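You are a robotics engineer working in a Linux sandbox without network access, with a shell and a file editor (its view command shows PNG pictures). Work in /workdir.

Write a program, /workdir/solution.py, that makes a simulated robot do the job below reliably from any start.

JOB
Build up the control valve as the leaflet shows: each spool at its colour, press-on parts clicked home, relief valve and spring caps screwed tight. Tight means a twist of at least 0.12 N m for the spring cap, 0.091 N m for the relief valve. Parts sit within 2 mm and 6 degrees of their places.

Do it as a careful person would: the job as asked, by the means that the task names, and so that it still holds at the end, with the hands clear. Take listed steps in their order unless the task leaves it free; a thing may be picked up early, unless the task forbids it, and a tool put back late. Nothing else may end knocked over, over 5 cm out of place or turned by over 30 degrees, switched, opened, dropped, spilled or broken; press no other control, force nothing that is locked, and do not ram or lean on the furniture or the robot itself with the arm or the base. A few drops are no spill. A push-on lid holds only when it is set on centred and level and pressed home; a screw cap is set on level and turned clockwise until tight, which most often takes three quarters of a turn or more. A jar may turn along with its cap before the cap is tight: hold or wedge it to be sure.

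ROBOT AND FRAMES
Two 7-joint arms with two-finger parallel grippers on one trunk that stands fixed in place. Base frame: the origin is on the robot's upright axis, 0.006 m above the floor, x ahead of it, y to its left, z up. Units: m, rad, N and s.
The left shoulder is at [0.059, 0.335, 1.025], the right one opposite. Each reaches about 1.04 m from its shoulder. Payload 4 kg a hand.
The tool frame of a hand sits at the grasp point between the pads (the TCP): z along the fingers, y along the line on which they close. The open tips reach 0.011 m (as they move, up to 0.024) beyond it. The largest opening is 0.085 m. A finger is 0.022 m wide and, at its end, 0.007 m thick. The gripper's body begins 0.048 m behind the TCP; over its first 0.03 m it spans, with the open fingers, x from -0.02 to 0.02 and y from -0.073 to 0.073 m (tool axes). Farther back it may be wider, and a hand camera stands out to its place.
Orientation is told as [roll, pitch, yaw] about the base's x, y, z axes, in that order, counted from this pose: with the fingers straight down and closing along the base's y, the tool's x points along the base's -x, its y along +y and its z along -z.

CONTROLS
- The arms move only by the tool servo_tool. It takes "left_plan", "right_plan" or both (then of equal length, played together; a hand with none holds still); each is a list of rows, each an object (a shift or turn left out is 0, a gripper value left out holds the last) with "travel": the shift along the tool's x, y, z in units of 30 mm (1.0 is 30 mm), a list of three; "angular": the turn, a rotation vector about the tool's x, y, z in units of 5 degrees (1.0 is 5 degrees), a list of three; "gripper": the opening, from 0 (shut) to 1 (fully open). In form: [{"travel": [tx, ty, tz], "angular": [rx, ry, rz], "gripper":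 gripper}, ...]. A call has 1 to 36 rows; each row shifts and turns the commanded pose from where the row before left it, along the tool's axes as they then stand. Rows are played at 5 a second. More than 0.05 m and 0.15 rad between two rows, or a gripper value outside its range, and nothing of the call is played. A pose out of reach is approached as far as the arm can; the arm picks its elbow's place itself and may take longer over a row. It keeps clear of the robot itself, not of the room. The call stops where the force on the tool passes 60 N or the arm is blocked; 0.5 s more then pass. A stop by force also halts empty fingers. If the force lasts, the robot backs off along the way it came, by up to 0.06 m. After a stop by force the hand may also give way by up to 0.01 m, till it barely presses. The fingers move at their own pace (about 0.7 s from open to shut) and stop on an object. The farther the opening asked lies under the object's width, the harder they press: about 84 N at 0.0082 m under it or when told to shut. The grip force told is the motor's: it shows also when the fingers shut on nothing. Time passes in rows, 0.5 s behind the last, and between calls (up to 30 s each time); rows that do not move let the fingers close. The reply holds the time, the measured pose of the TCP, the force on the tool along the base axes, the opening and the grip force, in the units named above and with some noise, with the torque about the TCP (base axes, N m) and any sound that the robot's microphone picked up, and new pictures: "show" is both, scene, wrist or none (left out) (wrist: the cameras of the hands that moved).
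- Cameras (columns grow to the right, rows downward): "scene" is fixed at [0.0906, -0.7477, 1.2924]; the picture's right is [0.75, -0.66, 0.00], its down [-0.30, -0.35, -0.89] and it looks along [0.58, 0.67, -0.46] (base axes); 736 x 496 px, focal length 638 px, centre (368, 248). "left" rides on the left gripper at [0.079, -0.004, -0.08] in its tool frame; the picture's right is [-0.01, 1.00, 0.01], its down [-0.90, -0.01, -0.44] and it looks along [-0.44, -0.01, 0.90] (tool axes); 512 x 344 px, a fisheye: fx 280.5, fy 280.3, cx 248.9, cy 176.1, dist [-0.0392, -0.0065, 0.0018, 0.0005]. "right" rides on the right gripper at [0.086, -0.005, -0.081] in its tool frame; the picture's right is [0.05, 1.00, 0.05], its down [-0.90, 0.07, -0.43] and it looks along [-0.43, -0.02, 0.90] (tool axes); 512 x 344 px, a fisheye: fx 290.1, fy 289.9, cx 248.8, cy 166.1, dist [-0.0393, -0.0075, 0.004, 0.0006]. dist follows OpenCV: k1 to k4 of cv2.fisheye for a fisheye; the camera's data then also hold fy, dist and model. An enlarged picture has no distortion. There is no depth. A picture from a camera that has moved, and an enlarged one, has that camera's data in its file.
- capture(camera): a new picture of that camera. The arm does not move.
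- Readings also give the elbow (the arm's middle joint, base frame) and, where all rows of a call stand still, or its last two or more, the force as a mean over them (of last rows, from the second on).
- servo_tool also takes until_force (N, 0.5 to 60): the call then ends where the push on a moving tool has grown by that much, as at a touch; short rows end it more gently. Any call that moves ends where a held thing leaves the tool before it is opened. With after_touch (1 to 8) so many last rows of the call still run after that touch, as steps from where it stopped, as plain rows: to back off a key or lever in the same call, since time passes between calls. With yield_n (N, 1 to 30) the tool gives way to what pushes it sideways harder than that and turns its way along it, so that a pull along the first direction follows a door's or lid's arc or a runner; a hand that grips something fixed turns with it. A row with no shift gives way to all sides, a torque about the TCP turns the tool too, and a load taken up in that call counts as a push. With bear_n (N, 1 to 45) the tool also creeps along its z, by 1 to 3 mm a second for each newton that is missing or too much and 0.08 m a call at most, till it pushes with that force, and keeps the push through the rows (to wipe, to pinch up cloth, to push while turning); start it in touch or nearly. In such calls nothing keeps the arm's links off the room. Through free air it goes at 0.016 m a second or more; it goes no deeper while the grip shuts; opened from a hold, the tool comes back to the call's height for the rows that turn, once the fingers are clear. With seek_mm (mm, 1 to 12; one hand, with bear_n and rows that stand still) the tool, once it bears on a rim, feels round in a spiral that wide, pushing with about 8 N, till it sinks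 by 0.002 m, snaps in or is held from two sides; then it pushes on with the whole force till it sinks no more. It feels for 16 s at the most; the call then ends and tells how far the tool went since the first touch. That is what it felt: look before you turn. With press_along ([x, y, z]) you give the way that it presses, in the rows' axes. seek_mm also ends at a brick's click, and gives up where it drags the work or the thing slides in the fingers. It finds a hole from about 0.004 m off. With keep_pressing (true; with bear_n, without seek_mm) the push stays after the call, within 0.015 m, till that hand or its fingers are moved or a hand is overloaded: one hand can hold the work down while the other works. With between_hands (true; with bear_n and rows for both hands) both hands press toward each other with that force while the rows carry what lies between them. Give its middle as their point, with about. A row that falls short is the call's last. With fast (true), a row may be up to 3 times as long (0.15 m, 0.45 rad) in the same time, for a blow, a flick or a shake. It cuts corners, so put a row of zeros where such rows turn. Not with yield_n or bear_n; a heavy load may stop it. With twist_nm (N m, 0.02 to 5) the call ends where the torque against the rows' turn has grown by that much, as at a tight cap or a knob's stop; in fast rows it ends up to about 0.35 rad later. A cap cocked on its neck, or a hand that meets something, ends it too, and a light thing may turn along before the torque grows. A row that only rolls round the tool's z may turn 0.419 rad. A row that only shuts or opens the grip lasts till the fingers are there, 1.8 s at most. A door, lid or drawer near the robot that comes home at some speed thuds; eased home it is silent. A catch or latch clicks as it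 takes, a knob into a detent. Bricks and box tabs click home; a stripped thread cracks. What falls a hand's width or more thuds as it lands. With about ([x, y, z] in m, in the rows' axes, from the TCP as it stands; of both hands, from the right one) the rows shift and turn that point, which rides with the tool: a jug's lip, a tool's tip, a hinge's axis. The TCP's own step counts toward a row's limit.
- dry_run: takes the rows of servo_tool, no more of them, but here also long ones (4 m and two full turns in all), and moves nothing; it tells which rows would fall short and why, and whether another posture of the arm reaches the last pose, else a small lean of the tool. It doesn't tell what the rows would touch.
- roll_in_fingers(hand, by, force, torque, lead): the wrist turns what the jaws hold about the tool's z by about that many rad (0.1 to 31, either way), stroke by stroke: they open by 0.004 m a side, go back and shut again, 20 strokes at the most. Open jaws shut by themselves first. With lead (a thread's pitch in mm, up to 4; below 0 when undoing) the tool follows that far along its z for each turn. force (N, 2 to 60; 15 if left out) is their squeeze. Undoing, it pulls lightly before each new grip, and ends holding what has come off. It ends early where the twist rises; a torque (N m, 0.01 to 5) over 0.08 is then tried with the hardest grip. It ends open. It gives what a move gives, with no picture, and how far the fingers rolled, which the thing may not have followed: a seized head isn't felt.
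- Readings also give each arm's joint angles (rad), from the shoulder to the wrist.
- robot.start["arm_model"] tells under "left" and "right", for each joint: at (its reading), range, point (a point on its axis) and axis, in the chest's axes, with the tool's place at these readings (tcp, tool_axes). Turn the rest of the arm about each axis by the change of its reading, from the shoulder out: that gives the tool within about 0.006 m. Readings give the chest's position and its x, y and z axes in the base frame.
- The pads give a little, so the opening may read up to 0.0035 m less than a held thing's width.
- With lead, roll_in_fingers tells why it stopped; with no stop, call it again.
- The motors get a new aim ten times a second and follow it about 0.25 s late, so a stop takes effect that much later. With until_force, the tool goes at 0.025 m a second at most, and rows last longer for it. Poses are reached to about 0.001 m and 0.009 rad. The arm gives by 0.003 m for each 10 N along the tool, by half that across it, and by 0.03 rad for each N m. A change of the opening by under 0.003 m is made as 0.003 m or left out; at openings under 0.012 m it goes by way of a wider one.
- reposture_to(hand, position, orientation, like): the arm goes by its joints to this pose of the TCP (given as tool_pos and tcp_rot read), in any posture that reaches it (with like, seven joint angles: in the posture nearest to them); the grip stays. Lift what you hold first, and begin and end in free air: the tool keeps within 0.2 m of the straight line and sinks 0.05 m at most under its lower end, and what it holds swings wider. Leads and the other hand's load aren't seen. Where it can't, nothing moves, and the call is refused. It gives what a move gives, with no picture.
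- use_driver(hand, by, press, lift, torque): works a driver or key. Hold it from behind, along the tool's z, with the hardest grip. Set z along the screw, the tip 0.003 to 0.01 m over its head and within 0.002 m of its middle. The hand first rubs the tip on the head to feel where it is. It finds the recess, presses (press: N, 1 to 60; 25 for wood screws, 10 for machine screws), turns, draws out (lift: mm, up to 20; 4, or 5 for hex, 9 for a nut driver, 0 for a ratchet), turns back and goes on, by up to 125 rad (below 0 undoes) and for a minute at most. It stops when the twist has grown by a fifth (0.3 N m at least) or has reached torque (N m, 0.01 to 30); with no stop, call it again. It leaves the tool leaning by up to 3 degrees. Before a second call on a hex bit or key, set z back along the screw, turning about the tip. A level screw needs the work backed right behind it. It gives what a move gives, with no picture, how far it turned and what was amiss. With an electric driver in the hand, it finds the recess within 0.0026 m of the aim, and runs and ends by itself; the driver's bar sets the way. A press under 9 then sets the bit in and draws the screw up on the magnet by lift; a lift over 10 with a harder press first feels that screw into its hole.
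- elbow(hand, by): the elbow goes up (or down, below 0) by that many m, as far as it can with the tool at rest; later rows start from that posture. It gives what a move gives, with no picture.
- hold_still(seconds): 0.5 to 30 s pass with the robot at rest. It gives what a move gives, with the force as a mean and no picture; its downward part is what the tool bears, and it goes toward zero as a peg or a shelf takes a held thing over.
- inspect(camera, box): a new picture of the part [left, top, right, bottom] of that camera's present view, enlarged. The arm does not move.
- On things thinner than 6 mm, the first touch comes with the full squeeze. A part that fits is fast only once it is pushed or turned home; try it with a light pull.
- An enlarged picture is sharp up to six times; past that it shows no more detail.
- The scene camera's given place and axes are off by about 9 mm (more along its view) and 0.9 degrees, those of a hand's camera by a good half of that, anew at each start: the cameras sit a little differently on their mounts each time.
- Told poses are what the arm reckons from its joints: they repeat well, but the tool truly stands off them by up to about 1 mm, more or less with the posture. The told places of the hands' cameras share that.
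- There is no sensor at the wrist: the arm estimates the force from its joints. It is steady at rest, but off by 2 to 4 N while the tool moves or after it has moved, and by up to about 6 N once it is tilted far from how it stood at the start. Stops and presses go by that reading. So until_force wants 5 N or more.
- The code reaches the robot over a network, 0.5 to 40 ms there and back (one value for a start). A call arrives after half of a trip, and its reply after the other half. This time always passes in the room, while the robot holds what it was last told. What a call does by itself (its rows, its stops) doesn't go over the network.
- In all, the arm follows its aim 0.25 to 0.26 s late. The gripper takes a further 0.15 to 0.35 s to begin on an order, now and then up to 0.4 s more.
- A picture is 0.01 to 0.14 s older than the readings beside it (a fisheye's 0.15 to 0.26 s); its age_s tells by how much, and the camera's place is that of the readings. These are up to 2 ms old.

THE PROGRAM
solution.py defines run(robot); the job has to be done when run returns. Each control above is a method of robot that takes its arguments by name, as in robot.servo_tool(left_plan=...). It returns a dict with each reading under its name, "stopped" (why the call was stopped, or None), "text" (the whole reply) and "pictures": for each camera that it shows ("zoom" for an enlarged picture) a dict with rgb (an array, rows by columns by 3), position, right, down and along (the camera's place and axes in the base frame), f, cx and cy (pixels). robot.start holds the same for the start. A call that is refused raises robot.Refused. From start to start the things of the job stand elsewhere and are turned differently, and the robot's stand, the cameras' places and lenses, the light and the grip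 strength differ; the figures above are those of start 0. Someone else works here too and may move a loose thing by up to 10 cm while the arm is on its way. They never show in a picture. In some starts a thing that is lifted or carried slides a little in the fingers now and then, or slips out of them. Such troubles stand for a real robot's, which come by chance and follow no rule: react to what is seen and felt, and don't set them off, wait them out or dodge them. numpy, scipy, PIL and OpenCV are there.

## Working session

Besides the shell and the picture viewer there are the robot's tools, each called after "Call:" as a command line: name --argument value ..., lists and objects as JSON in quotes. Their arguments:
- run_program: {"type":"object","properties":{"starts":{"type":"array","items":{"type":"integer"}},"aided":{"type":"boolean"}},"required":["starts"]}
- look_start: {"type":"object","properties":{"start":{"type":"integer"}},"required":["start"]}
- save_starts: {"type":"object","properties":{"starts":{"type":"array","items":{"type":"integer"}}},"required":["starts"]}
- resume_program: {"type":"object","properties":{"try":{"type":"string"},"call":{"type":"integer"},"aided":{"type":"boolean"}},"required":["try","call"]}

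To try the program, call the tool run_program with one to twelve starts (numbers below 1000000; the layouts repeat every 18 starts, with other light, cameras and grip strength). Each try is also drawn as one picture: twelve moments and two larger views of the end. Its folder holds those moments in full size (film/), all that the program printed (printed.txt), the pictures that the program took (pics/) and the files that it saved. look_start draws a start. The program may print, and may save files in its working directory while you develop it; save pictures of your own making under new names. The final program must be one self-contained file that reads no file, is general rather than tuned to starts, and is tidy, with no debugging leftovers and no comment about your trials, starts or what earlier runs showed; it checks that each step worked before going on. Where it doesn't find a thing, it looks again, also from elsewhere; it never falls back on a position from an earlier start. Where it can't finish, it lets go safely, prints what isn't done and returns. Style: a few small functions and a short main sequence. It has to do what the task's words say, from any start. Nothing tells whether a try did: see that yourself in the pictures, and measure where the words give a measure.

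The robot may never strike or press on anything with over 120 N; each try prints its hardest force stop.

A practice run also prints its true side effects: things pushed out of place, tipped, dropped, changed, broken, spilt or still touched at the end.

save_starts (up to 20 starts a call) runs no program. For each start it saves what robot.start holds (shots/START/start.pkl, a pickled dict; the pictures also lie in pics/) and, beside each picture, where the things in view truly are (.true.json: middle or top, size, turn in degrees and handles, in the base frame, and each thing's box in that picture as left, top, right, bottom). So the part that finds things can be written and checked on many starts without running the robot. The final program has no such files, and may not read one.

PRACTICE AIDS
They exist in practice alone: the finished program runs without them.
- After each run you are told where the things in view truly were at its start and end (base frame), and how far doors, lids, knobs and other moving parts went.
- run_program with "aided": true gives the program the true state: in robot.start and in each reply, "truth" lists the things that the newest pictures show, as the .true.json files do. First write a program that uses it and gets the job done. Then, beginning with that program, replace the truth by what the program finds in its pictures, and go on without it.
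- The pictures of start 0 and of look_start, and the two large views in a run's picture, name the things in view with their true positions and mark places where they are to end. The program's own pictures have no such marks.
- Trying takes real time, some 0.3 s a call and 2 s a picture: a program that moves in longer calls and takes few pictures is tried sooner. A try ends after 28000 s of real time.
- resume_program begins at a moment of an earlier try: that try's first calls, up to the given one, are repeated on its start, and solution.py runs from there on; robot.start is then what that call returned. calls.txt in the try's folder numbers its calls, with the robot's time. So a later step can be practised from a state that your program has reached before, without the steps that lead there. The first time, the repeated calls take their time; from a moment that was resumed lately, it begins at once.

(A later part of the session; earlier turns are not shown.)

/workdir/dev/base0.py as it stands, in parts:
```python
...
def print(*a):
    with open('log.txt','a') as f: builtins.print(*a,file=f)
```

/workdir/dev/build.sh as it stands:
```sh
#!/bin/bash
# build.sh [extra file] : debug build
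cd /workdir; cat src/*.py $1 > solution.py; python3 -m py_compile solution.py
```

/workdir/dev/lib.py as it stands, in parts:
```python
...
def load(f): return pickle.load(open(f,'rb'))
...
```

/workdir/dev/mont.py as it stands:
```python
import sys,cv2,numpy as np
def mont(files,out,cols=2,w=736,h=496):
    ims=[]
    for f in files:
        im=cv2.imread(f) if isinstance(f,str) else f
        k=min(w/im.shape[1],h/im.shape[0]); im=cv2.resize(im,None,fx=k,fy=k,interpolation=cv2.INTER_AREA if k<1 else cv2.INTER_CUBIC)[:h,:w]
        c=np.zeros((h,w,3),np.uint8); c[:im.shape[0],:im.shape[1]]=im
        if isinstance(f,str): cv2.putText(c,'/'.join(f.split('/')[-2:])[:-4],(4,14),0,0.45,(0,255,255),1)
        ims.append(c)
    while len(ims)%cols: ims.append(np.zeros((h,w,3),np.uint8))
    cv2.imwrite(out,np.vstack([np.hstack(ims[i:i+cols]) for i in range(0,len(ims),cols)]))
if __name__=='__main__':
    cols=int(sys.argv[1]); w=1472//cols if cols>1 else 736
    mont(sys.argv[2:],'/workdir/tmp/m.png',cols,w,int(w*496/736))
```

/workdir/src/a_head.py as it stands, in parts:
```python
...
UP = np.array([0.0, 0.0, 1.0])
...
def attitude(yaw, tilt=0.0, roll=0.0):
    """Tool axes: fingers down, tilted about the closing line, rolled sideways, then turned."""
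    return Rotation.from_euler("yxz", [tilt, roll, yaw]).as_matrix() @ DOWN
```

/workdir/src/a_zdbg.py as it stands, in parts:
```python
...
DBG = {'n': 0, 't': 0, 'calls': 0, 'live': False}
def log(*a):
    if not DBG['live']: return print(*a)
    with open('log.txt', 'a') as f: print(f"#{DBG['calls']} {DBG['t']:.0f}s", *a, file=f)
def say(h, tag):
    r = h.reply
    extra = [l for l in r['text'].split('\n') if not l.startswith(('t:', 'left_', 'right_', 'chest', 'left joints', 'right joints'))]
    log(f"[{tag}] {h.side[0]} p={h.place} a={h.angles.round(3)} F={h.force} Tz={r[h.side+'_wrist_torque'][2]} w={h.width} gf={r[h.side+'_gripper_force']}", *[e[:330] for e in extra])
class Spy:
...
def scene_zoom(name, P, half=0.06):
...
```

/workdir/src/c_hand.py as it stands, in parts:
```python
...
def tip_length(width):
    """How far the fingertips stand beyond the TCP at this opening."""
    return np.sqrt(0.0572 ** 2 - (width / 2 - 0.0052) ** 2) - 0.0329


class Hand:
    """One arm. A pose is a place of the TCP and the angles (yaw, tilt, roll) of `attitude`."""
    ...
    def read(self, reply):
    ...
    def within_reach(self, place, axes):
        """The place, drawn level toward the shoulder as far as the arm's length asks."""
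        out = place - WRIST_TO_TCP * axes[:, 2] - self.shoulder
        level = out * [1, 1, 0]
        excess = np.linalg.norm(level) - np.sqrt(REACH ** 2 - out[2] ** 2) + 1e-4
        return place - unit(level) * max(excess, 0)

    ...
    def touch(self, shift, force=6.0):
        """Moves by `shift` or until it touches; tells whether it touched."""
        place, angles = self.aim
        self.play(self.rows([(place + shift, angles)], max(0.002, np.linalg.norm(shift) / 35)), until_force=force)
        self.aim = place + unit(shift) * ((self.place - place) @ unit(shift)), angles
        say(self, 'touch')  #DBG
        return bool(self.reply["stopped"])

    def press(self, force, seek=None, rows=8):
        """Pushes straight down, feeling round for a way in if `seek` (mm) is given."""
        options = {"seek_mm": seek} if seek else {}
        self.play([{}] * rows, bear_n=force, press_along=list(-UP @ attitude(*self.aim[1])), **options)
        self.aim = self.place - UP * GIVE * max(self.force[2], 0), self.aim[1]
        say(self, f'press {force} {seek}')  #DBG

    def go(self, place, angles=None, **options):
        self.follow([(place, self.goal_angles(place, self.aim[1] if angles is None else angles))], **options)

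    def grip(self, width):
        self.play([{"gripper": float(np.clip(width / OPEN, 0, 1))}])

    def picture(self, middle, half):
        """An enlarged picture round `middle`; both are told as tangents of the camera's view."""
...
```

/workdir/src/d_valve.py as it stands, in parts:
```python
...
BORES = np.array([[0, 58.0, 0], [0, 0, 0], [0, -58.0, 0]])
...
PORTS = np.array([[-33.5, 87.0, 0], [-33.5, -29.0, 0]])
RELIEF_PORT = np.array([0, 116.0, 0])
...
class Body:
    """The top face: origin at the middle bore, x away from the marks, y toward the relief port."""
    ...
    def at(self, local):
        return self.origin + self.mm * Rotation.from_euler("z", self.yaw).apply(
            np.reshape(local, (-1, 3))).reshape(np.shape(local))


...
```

View /workdir/tmp/m.png

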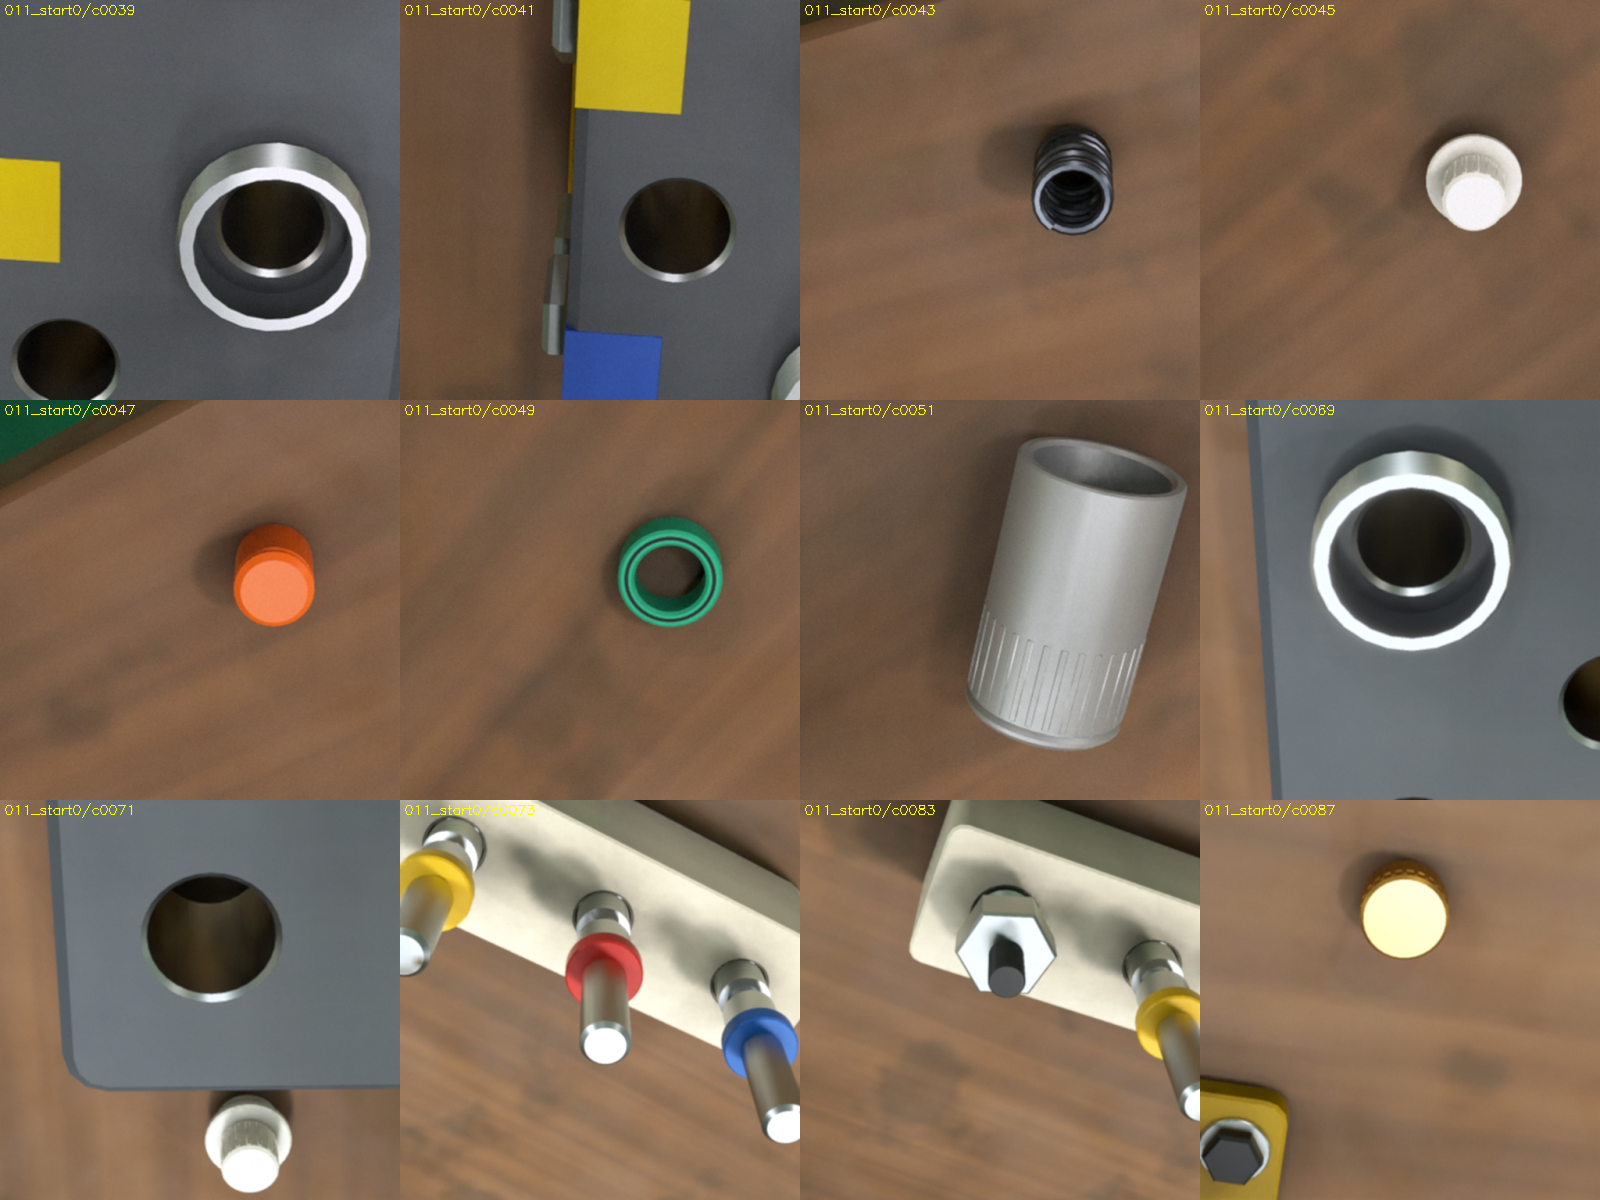

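```bash
cd /workdir && python3 -c "
import sys; sys.path.insert(0,'dev')
from mont import mont
d='runs/002_start0/'
mont([d+'z%d.png'%i for i in range(11)],'tmp/m0.png',3,560,378)
"
```

```text
(no output)
```

View /workdir/tmp/m0.png

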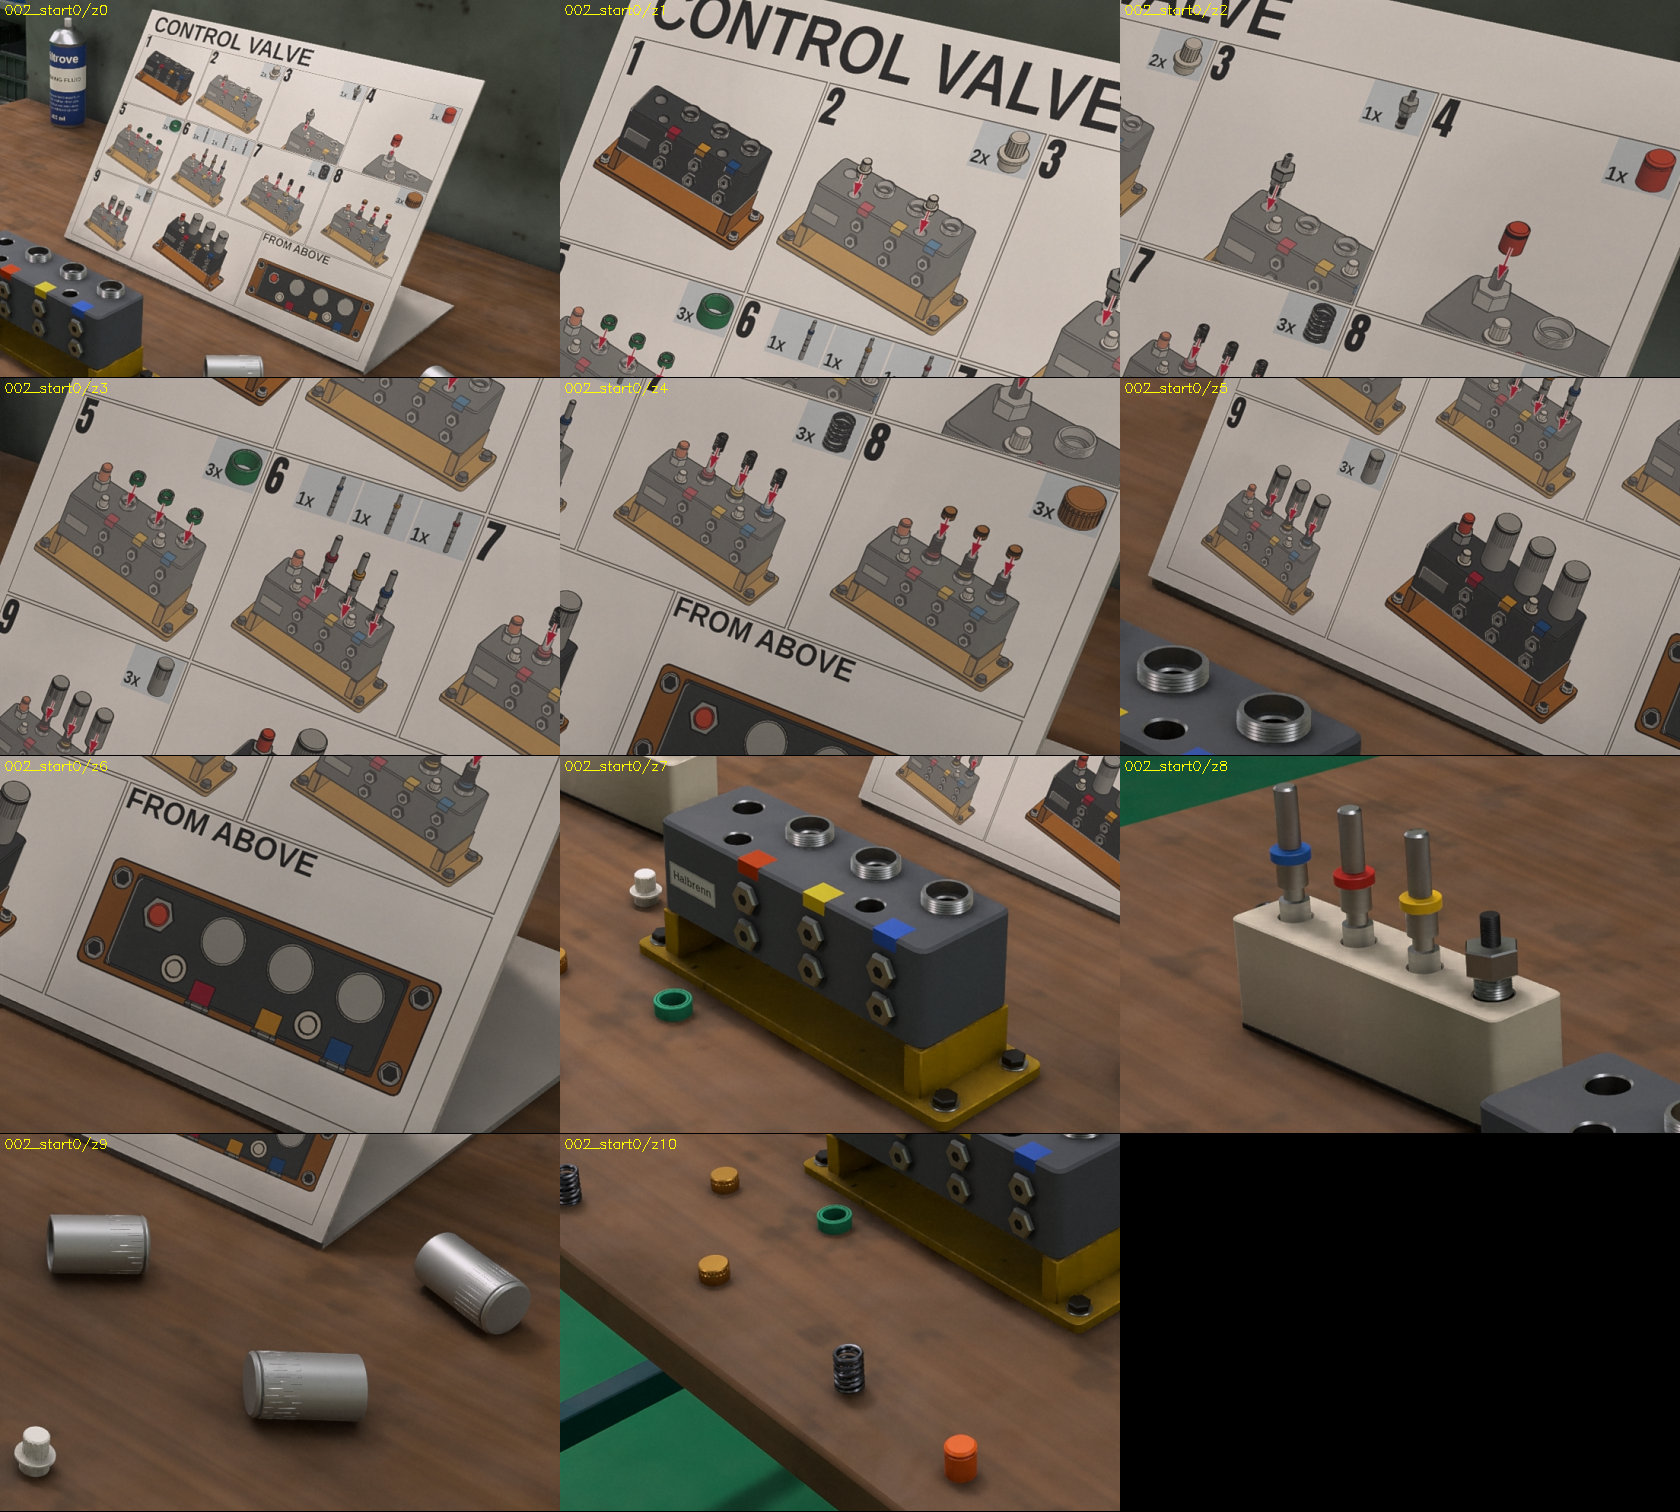

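```bash
cd /workdir && python3 -c "
import json,glob
for f in sorted(glob.glob('shots/4/pics/*.true.json')):
    print(f)
    for t in json.load(open(f))['things']: print(t['name'],t['centre'],t['size'],t['yaw'],t['tilt'],t['foot_top_z'])
    break
"; grep -n . runs/011_start4/log.txt | cut -c1-200 | tail -22
```

```text
shots/4/pics/000_left.true.json
red-collared spool [0.669, 0.227, 0.808] [0.023, 0.023, 0.143] 7.0 0 [0.737, 0.879]
centring spring [0.562, 0.417, 0.746] [0.02, 0.02, 0.028] 116.0 0 [0.732, 0.76]
yellow-collared spool [0.673, 0.335, 0.808] [0.023, 0.023, 0.143] 116.0 0 [0.737, 0.879]
centring spring [0.826, 0.373, 0.746] [0.02, 0.02, 0.028] 51.0 0 [0.732, 0.76]
blue-collared spool [0.671, 0.281, 0.808] [0.023, 0.023, 0.143] -20.0 0 [0.737, 0.879]
centring spring [0.586, 0.248, 0.746] [0.02, 0.02, 0.028] -47.0 0 [0.732, 0.76]
port plug [0.58, -0.187, 0.745] [0.024, 0.024, 0.025] -144.0 0 [0.732, 0.757]
port plug [0.621, -0.31, 0.745] [0.024, 0.024, 0.025] 57.0 0 [0.732, 0.757]
relief valve [0.668, 0.173, 0.812] [0.031, 0.027, 0.069] -154.0 0 [0.778, 0.847]
tamper cap [0.393, -0.281, 0.743] [0.019, 0.019, 0.022] 164.0 0 [0.732, 0.754]
spool seal [0.553, 0.345, 0.738] [0.026, 0.026, 0.011] 17.0 0 [0.732, 0.743]
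spool seal [0.474, 0.092, 0.738] [0.026, 0.026, 0.011] -133.0 0 [0.732, 0.743]
spool seal [0.41, -0.086, 0.738] [0.026, 0.026, 0.011] -43.0 0 [0.732, 0.743]
spring retainer [0.669, -0.025, 0.739] [0.022, 0.022, 0.013] 174.0 0 [0.732, 0.745]
spring retainer [0.467, -0.035, 0.739] [0.022, 0.022, 0.013] 68.0 0 [0.732, 0.745]
spring retainer [0.396, -0.322, 0.739] [0.022, 0.022, 0.013] -61.0 0 [0.732, 0.745]
2:#23 42s Body(origin=array([ 0.5875, -0.023 ,  0.84  ]), yaw=np.float64(-0.11400729239334141), mm=np.float64(0.001136689500353563), colours=())
3:#33 58s adjust 22 rms 0.52 max 1.49 [ 0.5802 -0.0308  0.854  -0.1155  1.081 ] [-6.9765 -0.5825 -0.9524 -4.4567 -2.4585 -1.0115]
4:#33 58s adjust 24 rms 0.5 max 1.58 [ 0.5804 -0.0308  0.8552 -0.1146  1.0801] [-7.0941 -0.3017 -1.7527 -3.9242 -3.167  -0.6612]
5:#33 58s adjust 24 rms 0.51 max 1.64 [ 0.5804 -0.0308  0.8554 -0.114   1.0803] [-7.1213 -0.1823 -1.87   -4.3145 -3.2752 -0.403 ]
6:#36 70s [touch] r p=[0.5521 0.004  0.87  ] a=[ 4.599 -0.002  0.   ] F=[-0.5  1.   0.4] Tz=0.25 w=0.0 gf=26.9 stopped in row 18 (right hand): the force on the tool changed by as much as was asked; th
7:#37 71s adjust 24 rms 0.52 max 1.59 [ 0.5804 -0.0308  0.8459 -0.1148  1.0813] [-7.1031 -4.4014  6.367  -3.7746 -3.3127 -0.7853]
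8:#43 77s port plug
9:#45 79s tamper cap
10:#47 81s spool seal
11:#49 84s spring retainer
12:#51 93s [follow miss 3.1] l p=[0.6054 0.0272 0.9173] a=[0.382 0.    0.003] F=[-0.3  1.   0.2] Tz=0.03 w=0.0852 gf=0.0
13:#61 105s adjust 26 rms 0.76 max 2.17 [ 0.5797 -0.0299  0.8437 -0.1161  1.0816] [1.0296 2.8662 0.7717 2.1118 1.3746 0.1226]
14:#61 105s adjust 26 rms 0.74 max 2.48 [ 0.5795 -0.0301  0.8434 -0.1178  1.0845] [1.0621 2.7709 0.2842 2.878  1.6109 0.1338]
15:#61 105s adjust 26 rms 0.71 max 3.08 [ 0.5794 -0.0301  0.8432 -0.1175  1.0835] [1.0075 2.6568 0.3253 2.8861 1.1722 0.3335]
16:#64 116s [touch] l p=[0.5652 0.1094 0.8696] a=[ 1.456 -0.003  0.001] F=[-0.7  1.2  0.5] Tz=0.02 w=0.0 gf=29.8 stopped in row 13 (left hand): the force on the tool changed by as much as was asked; t
17:#65 117s adjust 25 rms 0.57 max 1.29 [ 0.5794 -0.0301  0.8455 -0.1171  1.0837] [ 1.0135  3.6874 -1.8517  3.1557  0.926   0.5499]
18:#71 123s red-collared spool
19:#73 125s centring spring
20:#75 127s yellow-collared spool
21:#77 129s blue-collared spool
22:#79 130s relief valve
23:#81 133s spool seal
```

View /workdir/shots/4/pics/000_scene.png

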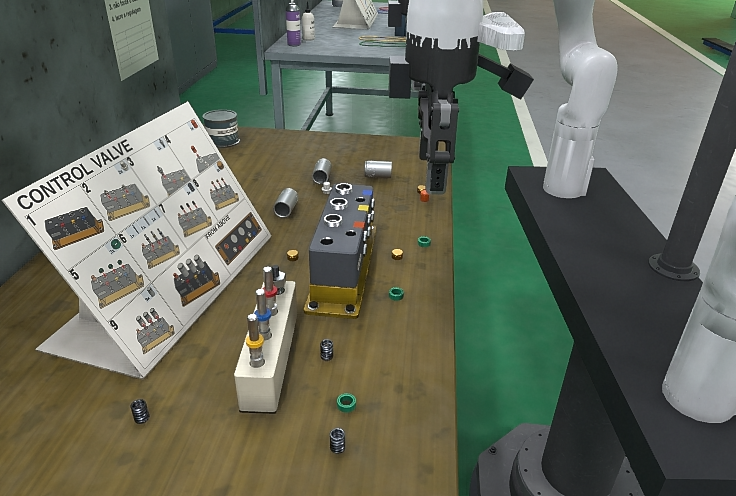

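```bash
cd /workdir && cat > tmp/xlib.py <<'EOF'

CAL={4:{'right':([0.58041,-0.03083,0.84594],-0.11478,0.0010813,[-0.00710315,-0.00440136,0.00636703,-0.00377459,-0.00331271,-0.00078533]),
        'left':([0.57936,-0.03013,0.84553],-0.11712,0.0010837,[0.00101348,0.00368744,-0.00185171,0.00315572,0.00092596,0.00054993])},
     0:{'right':([0.66364507,-0.07774893,0.83044057],0.07426,0.0009204,[-3.47291215e-03,-1.37886292e-03,4.87700681e-03,-2.01589998e-05,5.45773514e-03,7.64805874e-04]),
        'left':([0.66314349,-0.07860487,0.83213887],0.0610,0.0009268,[0.00271044,0.00255353,0.00513964,0.00439783,-0.00846984,-0.00640813])}}
def setup(robot,start,first=True):
    robot=Spy(robot)
    hands=[Hand(robot,s) for s in ('right','left')]
    for h in hands:
        c=CAL[start][h.side]; h.body=Body(np.array(c[0]),c[1],c[2]); h.mount=np.array(c[3])
        if first:
            h.read(robot.reposture_to(hand=h.side,position=list(h.shoulder+[0.3,0.27*h.sign,0.03]),orientation=[0,0,1.6*h.sign],like=[-0.73,0.15,0,1.6,0,1.4,2.27])); h.aim=h.place,h.angles
    return robot,*hands
def park(h):
    up(h,1.0); h.go(h.shoulder+[0.3,0.27*h.sign,0.03],(h.sign*1.6,0,0))
def up(h,z,**k): h.go(h.within_reach(np.array([*h.aim[0][:2],z]),attitude(*h.aim[1])),**k)
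def over(h,P,ang,z,**k): h.go(h.within_reach(np.array([P[0],P[1],z]),attitude(*ang)),ang,**k)
def pick(h,xy,ztip,yaw,w,z=0.95,squeeze=None):
    over(h,xy,(yaw,0,0),z,width=w+0.02)
    h.go(np.array([*xy,ztip+tip_length(w)+0.03]))
    h.go(np.array([*xy,ztip+tip_length(w)]),settle=True,step=0.015)
    h.grip(0 if squeeze is None else w-squeeze); say(h,'gripped')
    up(h,z,settle=True); say(h,'lifted'); h.picture((0.03,0.22),0.25)
def tr(name): 
    for t in DBG.get('truth',[]):
        if name in t['name']: log('   T',t['name'],t['centre'],t['foot_top_z'],t['tilt'],t['yaw'])
def sayall(h,tag):
    say(h,tag); log(h.reply['text'].split('chest axes')[-1][60:], {k:v for k,v in h.reply.items() if not k.startswith(('left','right','chest','text','pict','truth'))})
EOF
cat > tmp/e4.py <<'EOF'
def run(robot):
    robot,R,L=setup(robot,4); T=0.732; mm=0.001082
    # plugs
    for xy,port,off in (((0.58,-0.187),PORTS[1],0.0),((0.621,-0.31),PORTS[0],0.002)):
        h=R; yaw=h.body.yaw-np.pi/2
        pick(h,xy,T+14*mm,yaw,13.5*mm)
        P=h.body.at(port)+[off,0,0]; zg=14*mm+tip_length(13.5*mm)
        over(h,P,(yaw,0,0),0.95); h.go(P+(zg+0.006)*UP,settle=True); say(h,'above'); h.picture((0.03,0.2),0.25); scene_zoom('above',P,0.04); tr('plug')
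        log('zero at',P[2]+zg)
        if off==0:
            h.touch(-0.025*UP,8); sayall(h,'t'); h.press(20); sayall(h,'p'); h.press(40); sayall(h,'p')
        else:
            h.press(25,seek=4); sayall(h,'seek')
        scene_zoom('pressed',P,0.04); tr('plug')
        h.grip(0.03); say(h,'open'); h.aim=h.place,h.aim[1]; up(h,0.93,settle=True); h.picture((0.03,0.0),0.25); tr('plug')
    park(R)
    h=L; ryaw=np.radians(-154)
    # close across flats
    yaw=ryaw+np.pi+np.pi/3
    pick(h,(0.668,0.173),0.847-29*mm,yaw,25*mm,z=0.98)
    scene_zoom('relief',h.place-0.03*UP,0.06); tr('relief')
    P=h.body.at(RELIEF_PORT); zg=(64-29)*mm+tip_length(25*mm); yaw=h.body.yaw+np.pi/2
    over(h,P,(yaw,0,0),0.98); h.go(P+(zg+0.006)*UP,settle=True); h.picture((0.03,0.15),0.3); log('zero at',P[2]+zg)
    h.touch(-0.045*UP,7); sayall(h,'t'); scene_zoom('in',P,0.04); tr('relief')
    h.press(8); sayall(h,'p')
    h.read(robot.roll_in_fingers(hand='left',by=12,force=20,torque=0.15,lead=1.5)); sayall(h,'roll'); scene_zoom('rolled',P,0.04); tr('relief')
    h.aim=h.place,h.angles
    up(h,0.95,settle=True);h.picture((0.03,0.0),0.25)
EOF
cat tmp/xlib.py tmp/e4.py > tmp/x.py; dev/build.sh tmp/x.py
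```

```text
(no output)
```

Call:
run_program --starts '[4]' --aided true

```text
start 4: the program ran to its end; ended at 136 s after 56 calls; force stops 0; side effects: none; picture: runs/012_start4/film.png
truly, at the start (base frame, m): red-collared spool middle [0.669, 0.227, 0.808], turned 7.0 degrees; centring spring middle [0.562, 0.417, 0.746], turned 116.0 degrees; yellow-collared spool middle [0.673, 0.335, 0.808], turned 116.0 degrees; centring spring middle [0.826, 0.373, 0.746], turned 51.0 degrees; blue-collared spool middle [0.671, 0.281, 0.808], turned -20.0 degrees; centring spring middle [0.586, 0.248, 0.746], turned -47.0 degrees; port plug middle [0.58, -0.187, 0.745], turned -144.0 degrees; port plug middle [0.621, -0.31, 0.745], turned 57.0 degrees; relief valve middle [0.668, 0.173, 0.812], turned -154.0 degrees; tamper cap middle [0.393, -0.281, 0.743], turned 164.0 degrees; spool seal middle [0.553, 0.345, 0.738], turned 17.0 degrees; spool seal middle [0.474, 0.092, 0.738], turned -133.0 degrees; spool seal middle [0.41, -0.086, 0.738], turned -43.0 degrees; spring retainer middle [0.669, -0.025, 0.739], turned 174.0 degrees; spring retainer middle [0.467, -0.035, 0.739], turned 68.0 degrees; spring retainer middle [0.396, -0.322, 0.739], turned -61.0 degrees
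truly, at the end (base frame, m): red-collared spool middle [0.669, 0.227, 0.808], turned 7.0 degrees; centring spring middle [0.562, 0.417, 0.746], turned 116.0 degrees; yellow-collared spool middle [0.673, 0.335, 0.808], turned 116.0 degrees; centring spring middle [0.826, 0.373, 0.746], turned 51.0 degrees; blue-collared spool middle [0.671, 0.281, 0.808], turned -20.0 degrees; centring spring middle [0.586, 0.248, 0.746], turned -47.0 degrees; port plug middle [0.54, -0.057, 0.85], turned -144.0 degrees; port plug middle [0.555, 0.068, 0.85], turned 57.0 degrees; relief valve middle [0.594, 0.095, 0.846], turned -125.0 degrees; tamper cap middle [0.393, -0.281, 0.743], turned 164.0 degrees; spool seal middle [0.553, 0.345, 0.738], turned 17.0 degrees; spool seal middle [0.474, 0.092, 0.738], turned -133.0 degrees; spool seal middle [0.41, -0.086, 0.738], turned -43.0 degrees; spring retainer middle [0.669, -0.025, 0.739], turned 174.0 degrees; spring retainer middle [0.467, -0.035, 0.739], turned 68.0 degrees; spring retainer middle [0.396, -0.322, 0.739], turned -61.0 degrees
```

```bash
cd /workdir && cat runs/012_start4/log.txt | cut -c1-700; ls runs/012_start4; python3 -c "
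import sys,glob; sys.path.insert(0,'dev')
from mont import mont
d='runs/012_start4/'
mont(sorted(glob.glob(d+'[cs]0*.png'),key=lambda f:f.split('/')[-1][1:]),'tmp/m.png',5,330,330)
"
```

```text
#5 12s [follow miss 3.3] r p=[ 0.5803 -0.1879  0.9474] a=[ 4.593 -0.003 -0.002] F=[ 0.5  1.4 -0.5] Tz=0.19 w=0.0343 gf=0.1
#8 17s [gripped] r p=[ 0.5807 -0.1866  0.7717] a=[4.594 0.    0.   ] F=[1.1 0.4 2.8] Tz=0.13 w=0.0151 gf=37.0
#9 19s [lifted] r p=[ 0.5802 -0.1863  0.9502] a=[ 4.594 -0.009  0.   ] F=[ 0.   0.4 -0.4] Tz=0.25 w=0.0151 gf=36.7
#12 22s [above] r p=[ 0.5402 -0.0575  0.891 ] a=[ 4.599  0.002 -0.002] F=[-0.3  0.6 -0.4] Tz=0.25 w=0.0151 gf=37.8
#14 22s    T port plug [0.54, -0.058, 0.864] [0.852, 0.877] 0 -144.0
#14 22s    T port plug [0.621, -0.31, 0.745] [0.732, 0.757] 0 57.0
#14 22s zero at 0.8853493093600033
#15 25s [touch] r p=[ 0.5412 -0.0561  0.8766] a=[4.599 0.004 0.   ] F=[ 2.   4.  -1.1] Tz=0.19 w=0.0151 gf=36.5 heard: snap stopped in row 11 (right hand): the force on the tool changed by as much as was asked; the commanded pose now lies on the row's line, as far along as the tool got
#15 25s [t] r p=[ 0.5412 -0.0561  0.8766] a=[4.599 0.004 0.   ] F=[ 2.   4.  -1.1] Tz=0.19 w=0.0151 gf=36.5 heard: snap stopped in row 11 (right hand): the force on the tool changed by as much as was asked; the commanded pose now lies on the row's line, as far along as the tool got
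#15 25s 
heard: snap
stopped in row 11 (right hand): the force on the tool changed by as much as was asked; the commanded pose now lies on the row's line, as far along as the tool got {'stopped': "stopped in row 11 (right hand): the force on the tool changed by as much as was asked; the commanded pose now lies on the row's line, as far along as the tool got", 't': 24.6, 'heard': 'snap', 'stopped in row 11 (right hand)': "the force on the tool changed by as much as was asked; the commanded pose now lies on the row's line, as far along as the tool got"}
#16 27s [press 20 None] r p=[ 0.5411 -0.0561  0.8766] a=[4.599 0.005 0.004] F=[-2.7 -0.1 20.8] Tz=0.2 w=0.0151 gf=36.9
#16 27s [p] r p=[ 0.5411 -0.0561  0.8766] a=[4.599 0.005 0.004] F=[-2.7 -0.1 20.8] Tz=0.2 w=0.0151 gf=36.9
#16 27s  {'stopped': None, 't': 26.7}
#17 29s [press 40 None] r p=[ 0.541  -0.0561  0.8764] a=[4.598 0.009 0.009] F=[-7.8 -2.5 39.1] Tz=0.19 w=0.0151 gf=36.6
#17 29s [p] r p=[ 0.541  -0.0561  0.8764] a=[4.598 0.009 0.009] F=[-7.8 -2.5 39.1] Tz=0.19 w=0.0151 gf=36.6
#17 29s  {'stopped': None, 't': 28.8}
#18 29s    T port plug [0.54, -0.057, 0.85] [0.837, 0.862] 0 -144.0
#18 29s    T port plug [0.621, -0.31, 0.745] [0.732, 0.757] 0 57.0
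#19 31s [open] r p=[ 0.541  -0.0562  0.8764] a=[4.598 0.009 0.009] F=[ 0.9  0.9 -0.5] Tz=0.23 w=0.0296 gf=0.0
#20 32s [follow miss 25.3] r p=[ 0.5406 -0.058   0.905 ] a=[4.599 0.    0.001] F=[ 1.   1.  -0.2] Tz=0.1 w=0.0296 gf=0.0
#22 34s    T port plug [0.54, -0.057, 0.85] [0.837, 0.862] 0 -144.0
#22 34s    T port plug [0.621, -0.31, 0.745] [0.732, 0.757] 0 57.0
#26 40s [gripped] r p=[ 0.6213 -0.3099  0.7716] a=[ 4.599 -0.002 -0.004] F=[ 0.2 -0.2  0.1] Tz=0.22 w=0.0151 gf=36.2
#27 42s [lifted] r p=[ 0.621  -0.3098  0.9503] a=[ 4.599 -0.002 -0.004] F=[0.9 0.4 0. ] Tz=0.08 w=0.0151 gf=37.3
#30 46s [above] r p=[0.5573 0.0666 0.8912] a=[ 4.599  0.002 -0.002] F=[ 0.8 -0.1 -0.3] Tz=0.08 w=0.0151 gf=37.0
#32 46s    T port plug [0.54, -0.057, 0.85] [0.837, 0.862] 0 -144.0
#32 46s    T port plug [0.557, 0.067, 0.864] [0.852, 0.877] 0 57.0
#32 46s zero at 0.8853493093600033
#33 49s [press 25 4] r p=[0.5557 0.0678 0.8764] a=[ 4.601  0.002 -0.005] F=[ 1.   0.8 -1.2] Tz=0.34 w=0.0151 gf=36.0 the right tool went since the first touch: [-0.0012, 0.0006, -0.0075] heard: snap stopped in row 8 (right hand): it sank and bears again, or is held from two sides; the commanded pose is now the measured one
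#33 49s [seek] r p=[0.5557 0.0678 0.8764] a=[ 4.601  0.002 -0.005] F=[ 1.   0.8 -1.2] Tz=0.34 w=0.0151 gf=36.0 the right tool went since the first touch: [-0.0012, 0.0006, -0.0075] heard: snap stopped in row 8 (right hand): it sank and bears again, or is held from two sides; the commanded pose is now the measured one
#33 49s  snap
stopped in row 8 (right hand): it sank and bears again, or is held from two sides; the commanded pose is now the measured one {'stopped': 'stopped in row 8 (right hand): it sank and bears again, or is held from two sides; the commanded pose is now the measured one', 't': 49.1, 'the right tool went since the first touch': [-0.0012, 0.0006, -0.0075], 'heard': 'snap', 'stopped in row 8 (right hand)': 'it sank and bears again, or is held from two sides; the commanded pose is now the measured one'}
#34 49s    T port plug [0.54, -0.057, 0.85] [0.837, 0.862] 0 -144.0
#34 49s    T port plug [0.555, 0.068, 0.85] [0.837, 0.862] 0 57.0
#35 50s [open] r p=[0.5557 0.0677 0.8763] a=[ 4.601  0.002 -0.005] F=[ 1.5  0.3 -1.6] Tz=0.38 w=0.0304 gf=0.0
#37 52s    T port plug [0.54, -0.057, 0.85] [0.837, 0.862] 0 -144.0
#37 52s    T port plug [0.555, 0.068, 0.85] [0.837, 0.862] 0 57.0
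#43 65s [gripped] l p=[0.6678 0.1725 0.8391] a=[1.501 0.002 0.   ] F=[ 0.7  0.2 -1.8] Tz=-0.01 w=0.0269 gf=36.6
#44 67s [lifted] l p=[0.6673 0.1728 0.9801] a=[1.501 0.002 0.002] F=[-0.9  0.4 -1.5] Tz=-0.01 w=0.0269 gf=36.8
#46 67s    T relief valve [0.668, 0.174, 0.953] [0.919, 0.988] 0 -154.0
#49 69s zero at 0.9070909389831977
#50 74s [touch] l p=[0.5933 0.094  0.8761] a=[ 1.45   0.002 -0.002] F=[-0.9  0.9 -1. ] Tz=-0.04 w=0.0269 gf=36.5 stopped in row 21 (left hand): the force on the tool changed by as much as was asked; the commanded pose now lies on the row's line, as far along as the tool got
#50 74s [t] l p=[0.5933 0.094  0.8761] a=[ 1.45   0.002 -0.002] F=[-0.9  0.9 -1. ] Tz=-0.04 w=0.0269 gf=36.5 stopped in row 21 (left hand): the force on the tool changed by as much as was asked; the commanded pose now lies on the row's line, as far along as the tool got
#50 74s d in row 21 (left hand): the force on the tool changed by as much as was asked; the commanded pose now lies on the row's line, as far along as the tool got {'stopped': "stopped in row 21 (left hand): the force on the tool changed by as much as was asked; the commanded pose now lies on the row's line, as far along as the tool got", 't': 74.1, 'stopped in row 21 (left hand)': "the force on the tool changed by as much as was asked; the commanded pose now lies on the row's line, as far along as the tool got"}
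#51 74s    T relief valve [0.594, 0.095, 0.85] [0.815, 0.884] 0 -157.0
#52 76s [press 8 None] l p=[0.5933 0.094  0.8761] a=[1.45  0.002 0.   ] F=[-4.6  2.2  5.5] Tz=-0.03 w=0.0269 gf=36.4
#52 76s [p] l p=[0.5933 0.094  0.8761] a=[1.45  0.002 0.   ] F=[-4.6  2.2  5.5] Tz=-0.03 w=0.0269 gf=36.4
#52 76s  {'stopped': None, 't': 76.2}
#53 135s [roll] l p=[0.5945 0.0958 0.8738] a=[2.016 0.005 0.007] F=[0.6 1.4 0. ] Tz=-0.01 w=0.0411 gf=0.1 fingers rolled: 12.008 strokes: 6
#53 135s s rolled: 12.008
strokes: 6 {'stopped': None, 't': 134.6, 'fingers rolled': 12.008, 'strokes': 6}
#54 135s    T relief valve [0.594, 0.095, 0.846] [0.812, 0.881] 0 -125.0
c0010.pkl
c0010.png
c0013.pkl
c0013.png
c0022.pkl
c0022.png
c0028.pkl
c0028.png
c0031.pkl
c0031.png
c0037.pkl
c0037.png
c0045.pkl
c0045.png
c0049.pkl
c0049.png
c0056.pkl
c0056.png
calls.txt
film
film.png
log.txt
pics
printed.txt
s0014_above.png
s0018_pressed.png
s0032_above.png
s0034_pressed.png
s0046_relief.png
s0051_in.png
s0054_rolled.png
solution.py
```

View /workdir/tmp/m.png

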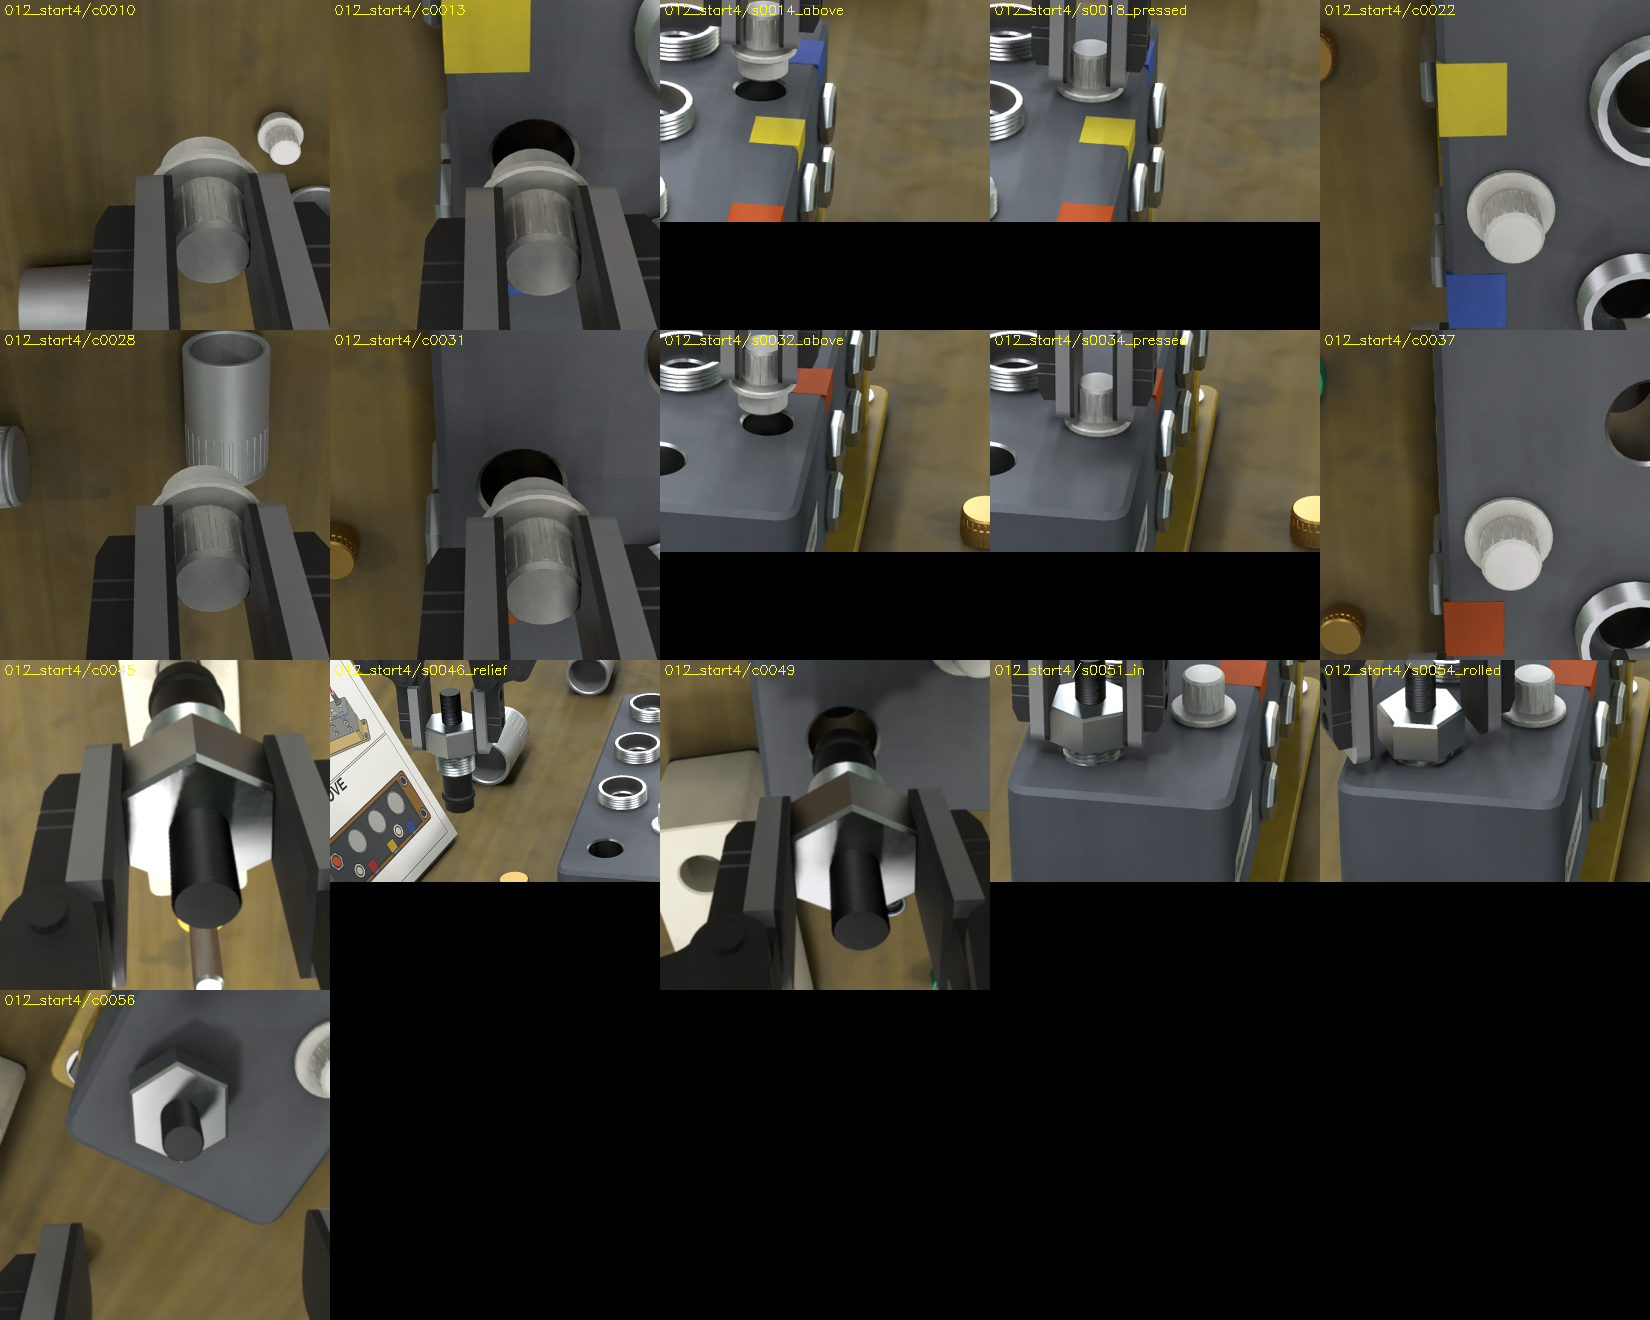

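```bash
cd /workdir && tail -8 runs/012_start4/calls.txt | cut -c1-200; cat > tmp/e5.py <<'EOF'
def run(robot):
    robot,R,L=setup(robot,4,False); T=0.732; mm=0.001082
    h=L; P=h.body.at(RELIEF_PORT)
    h.read(robot.roll_in_fingers(hand='left',by=12,force=20,torque=0.15,lead=1.8)); sayall(h,'roll'); scene_zoom('rolled',P,0.04); tr('relief')
    h.aim=h.place,h.angles
    up(h,0.95,settle=True);h.picture((0.03,0.0),0.25)
    park(L)
    h=R; yaw=h.body.yaw-np.pi/2
    pick(h,(0.393,-0.281),T+6*mm,yaw,18*mm)
    P=h.body.at(RELIEF_PORT); P[2]=0.879; zg=6*mm+tip_length(18*mm)
    over(h,P,(yaw,0,0),0.95); h.go(P+(zg+0.006)*UP,settle=True); say(h,'above'); h.picture((0.03,0.2),0.25); scene_zoom('above',P,0.04); tr('tamper')
    log('zero at',P[2]+zg)
    h.press(30,seek=4); sayall(h,'seek'); scene_zoom('pressed',P,0.04); tr('tamper')
    h.grip(0.035); h.aim=h.place,h.aim[1]; up(h,0.95,settle=True); h.picture((0.03,0.0),0.25); tr('tamper')
    for h,xy,bore,sq in ((R,(0.41,-0.086),2,None),(L,(0.474,0.092),1,0.002),(L,(0.553,0.345),0,0.004)):
        yaw=h.body.yaw+h.sign*np.pi/2
        pick(h,xy,T+5*mm,yaw,24*mm,squeeze=sq)
        P=h.body.at(BORES[bore]+[0,0,9]); zg=5*mm+tip_length(24*mm)
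        over(h,P,(yaw,0,0),0.95); h.go(P+(zg+0.006)*UP,settle=True); say(h,'above'); h.picture((0.03,0.2),0.25); scene_zoom('above',P,0.04); tr('seal')
        log('zero at',P[2]+zg)
        h.press(25,seek=4); sayall(h,'seek'); scene_zoom('pressed',P,0.04); tr('seal')
        h.grip(0.04); h.aim=h.place,h.aim[1]; up(h,0.92,settle=True); h.picture((0.03,0.0),0.25); tr('seal')
        h.grip(0); h.go(P+(0.03)*UP,settle=True); h.touch(-0.02*UP); sayall(h,'t'); h.press(35); sayall(h,'p');  scene_zoom('pressed2',P,0.04); tr('seal')
        up(h,0.92,settle=True); h.picture((0.03,0.0),0.25);
        if h is R: park(h)
        else: up(h,0.95)
EOF
cat tmp/xlib.py tmp/e5.py > tmp/x.py; dev/build.sh tmp/x.py
```

```text
49 69.4 s inspect
50 74.1 s servo_tool
51 74.1 s inspect
52 76.2 s servo_tool
53 134.6 s roll_in_fingers
54 134.6 s inspect
55 136.2 s servo_tool
56 136.2 s inspect
```

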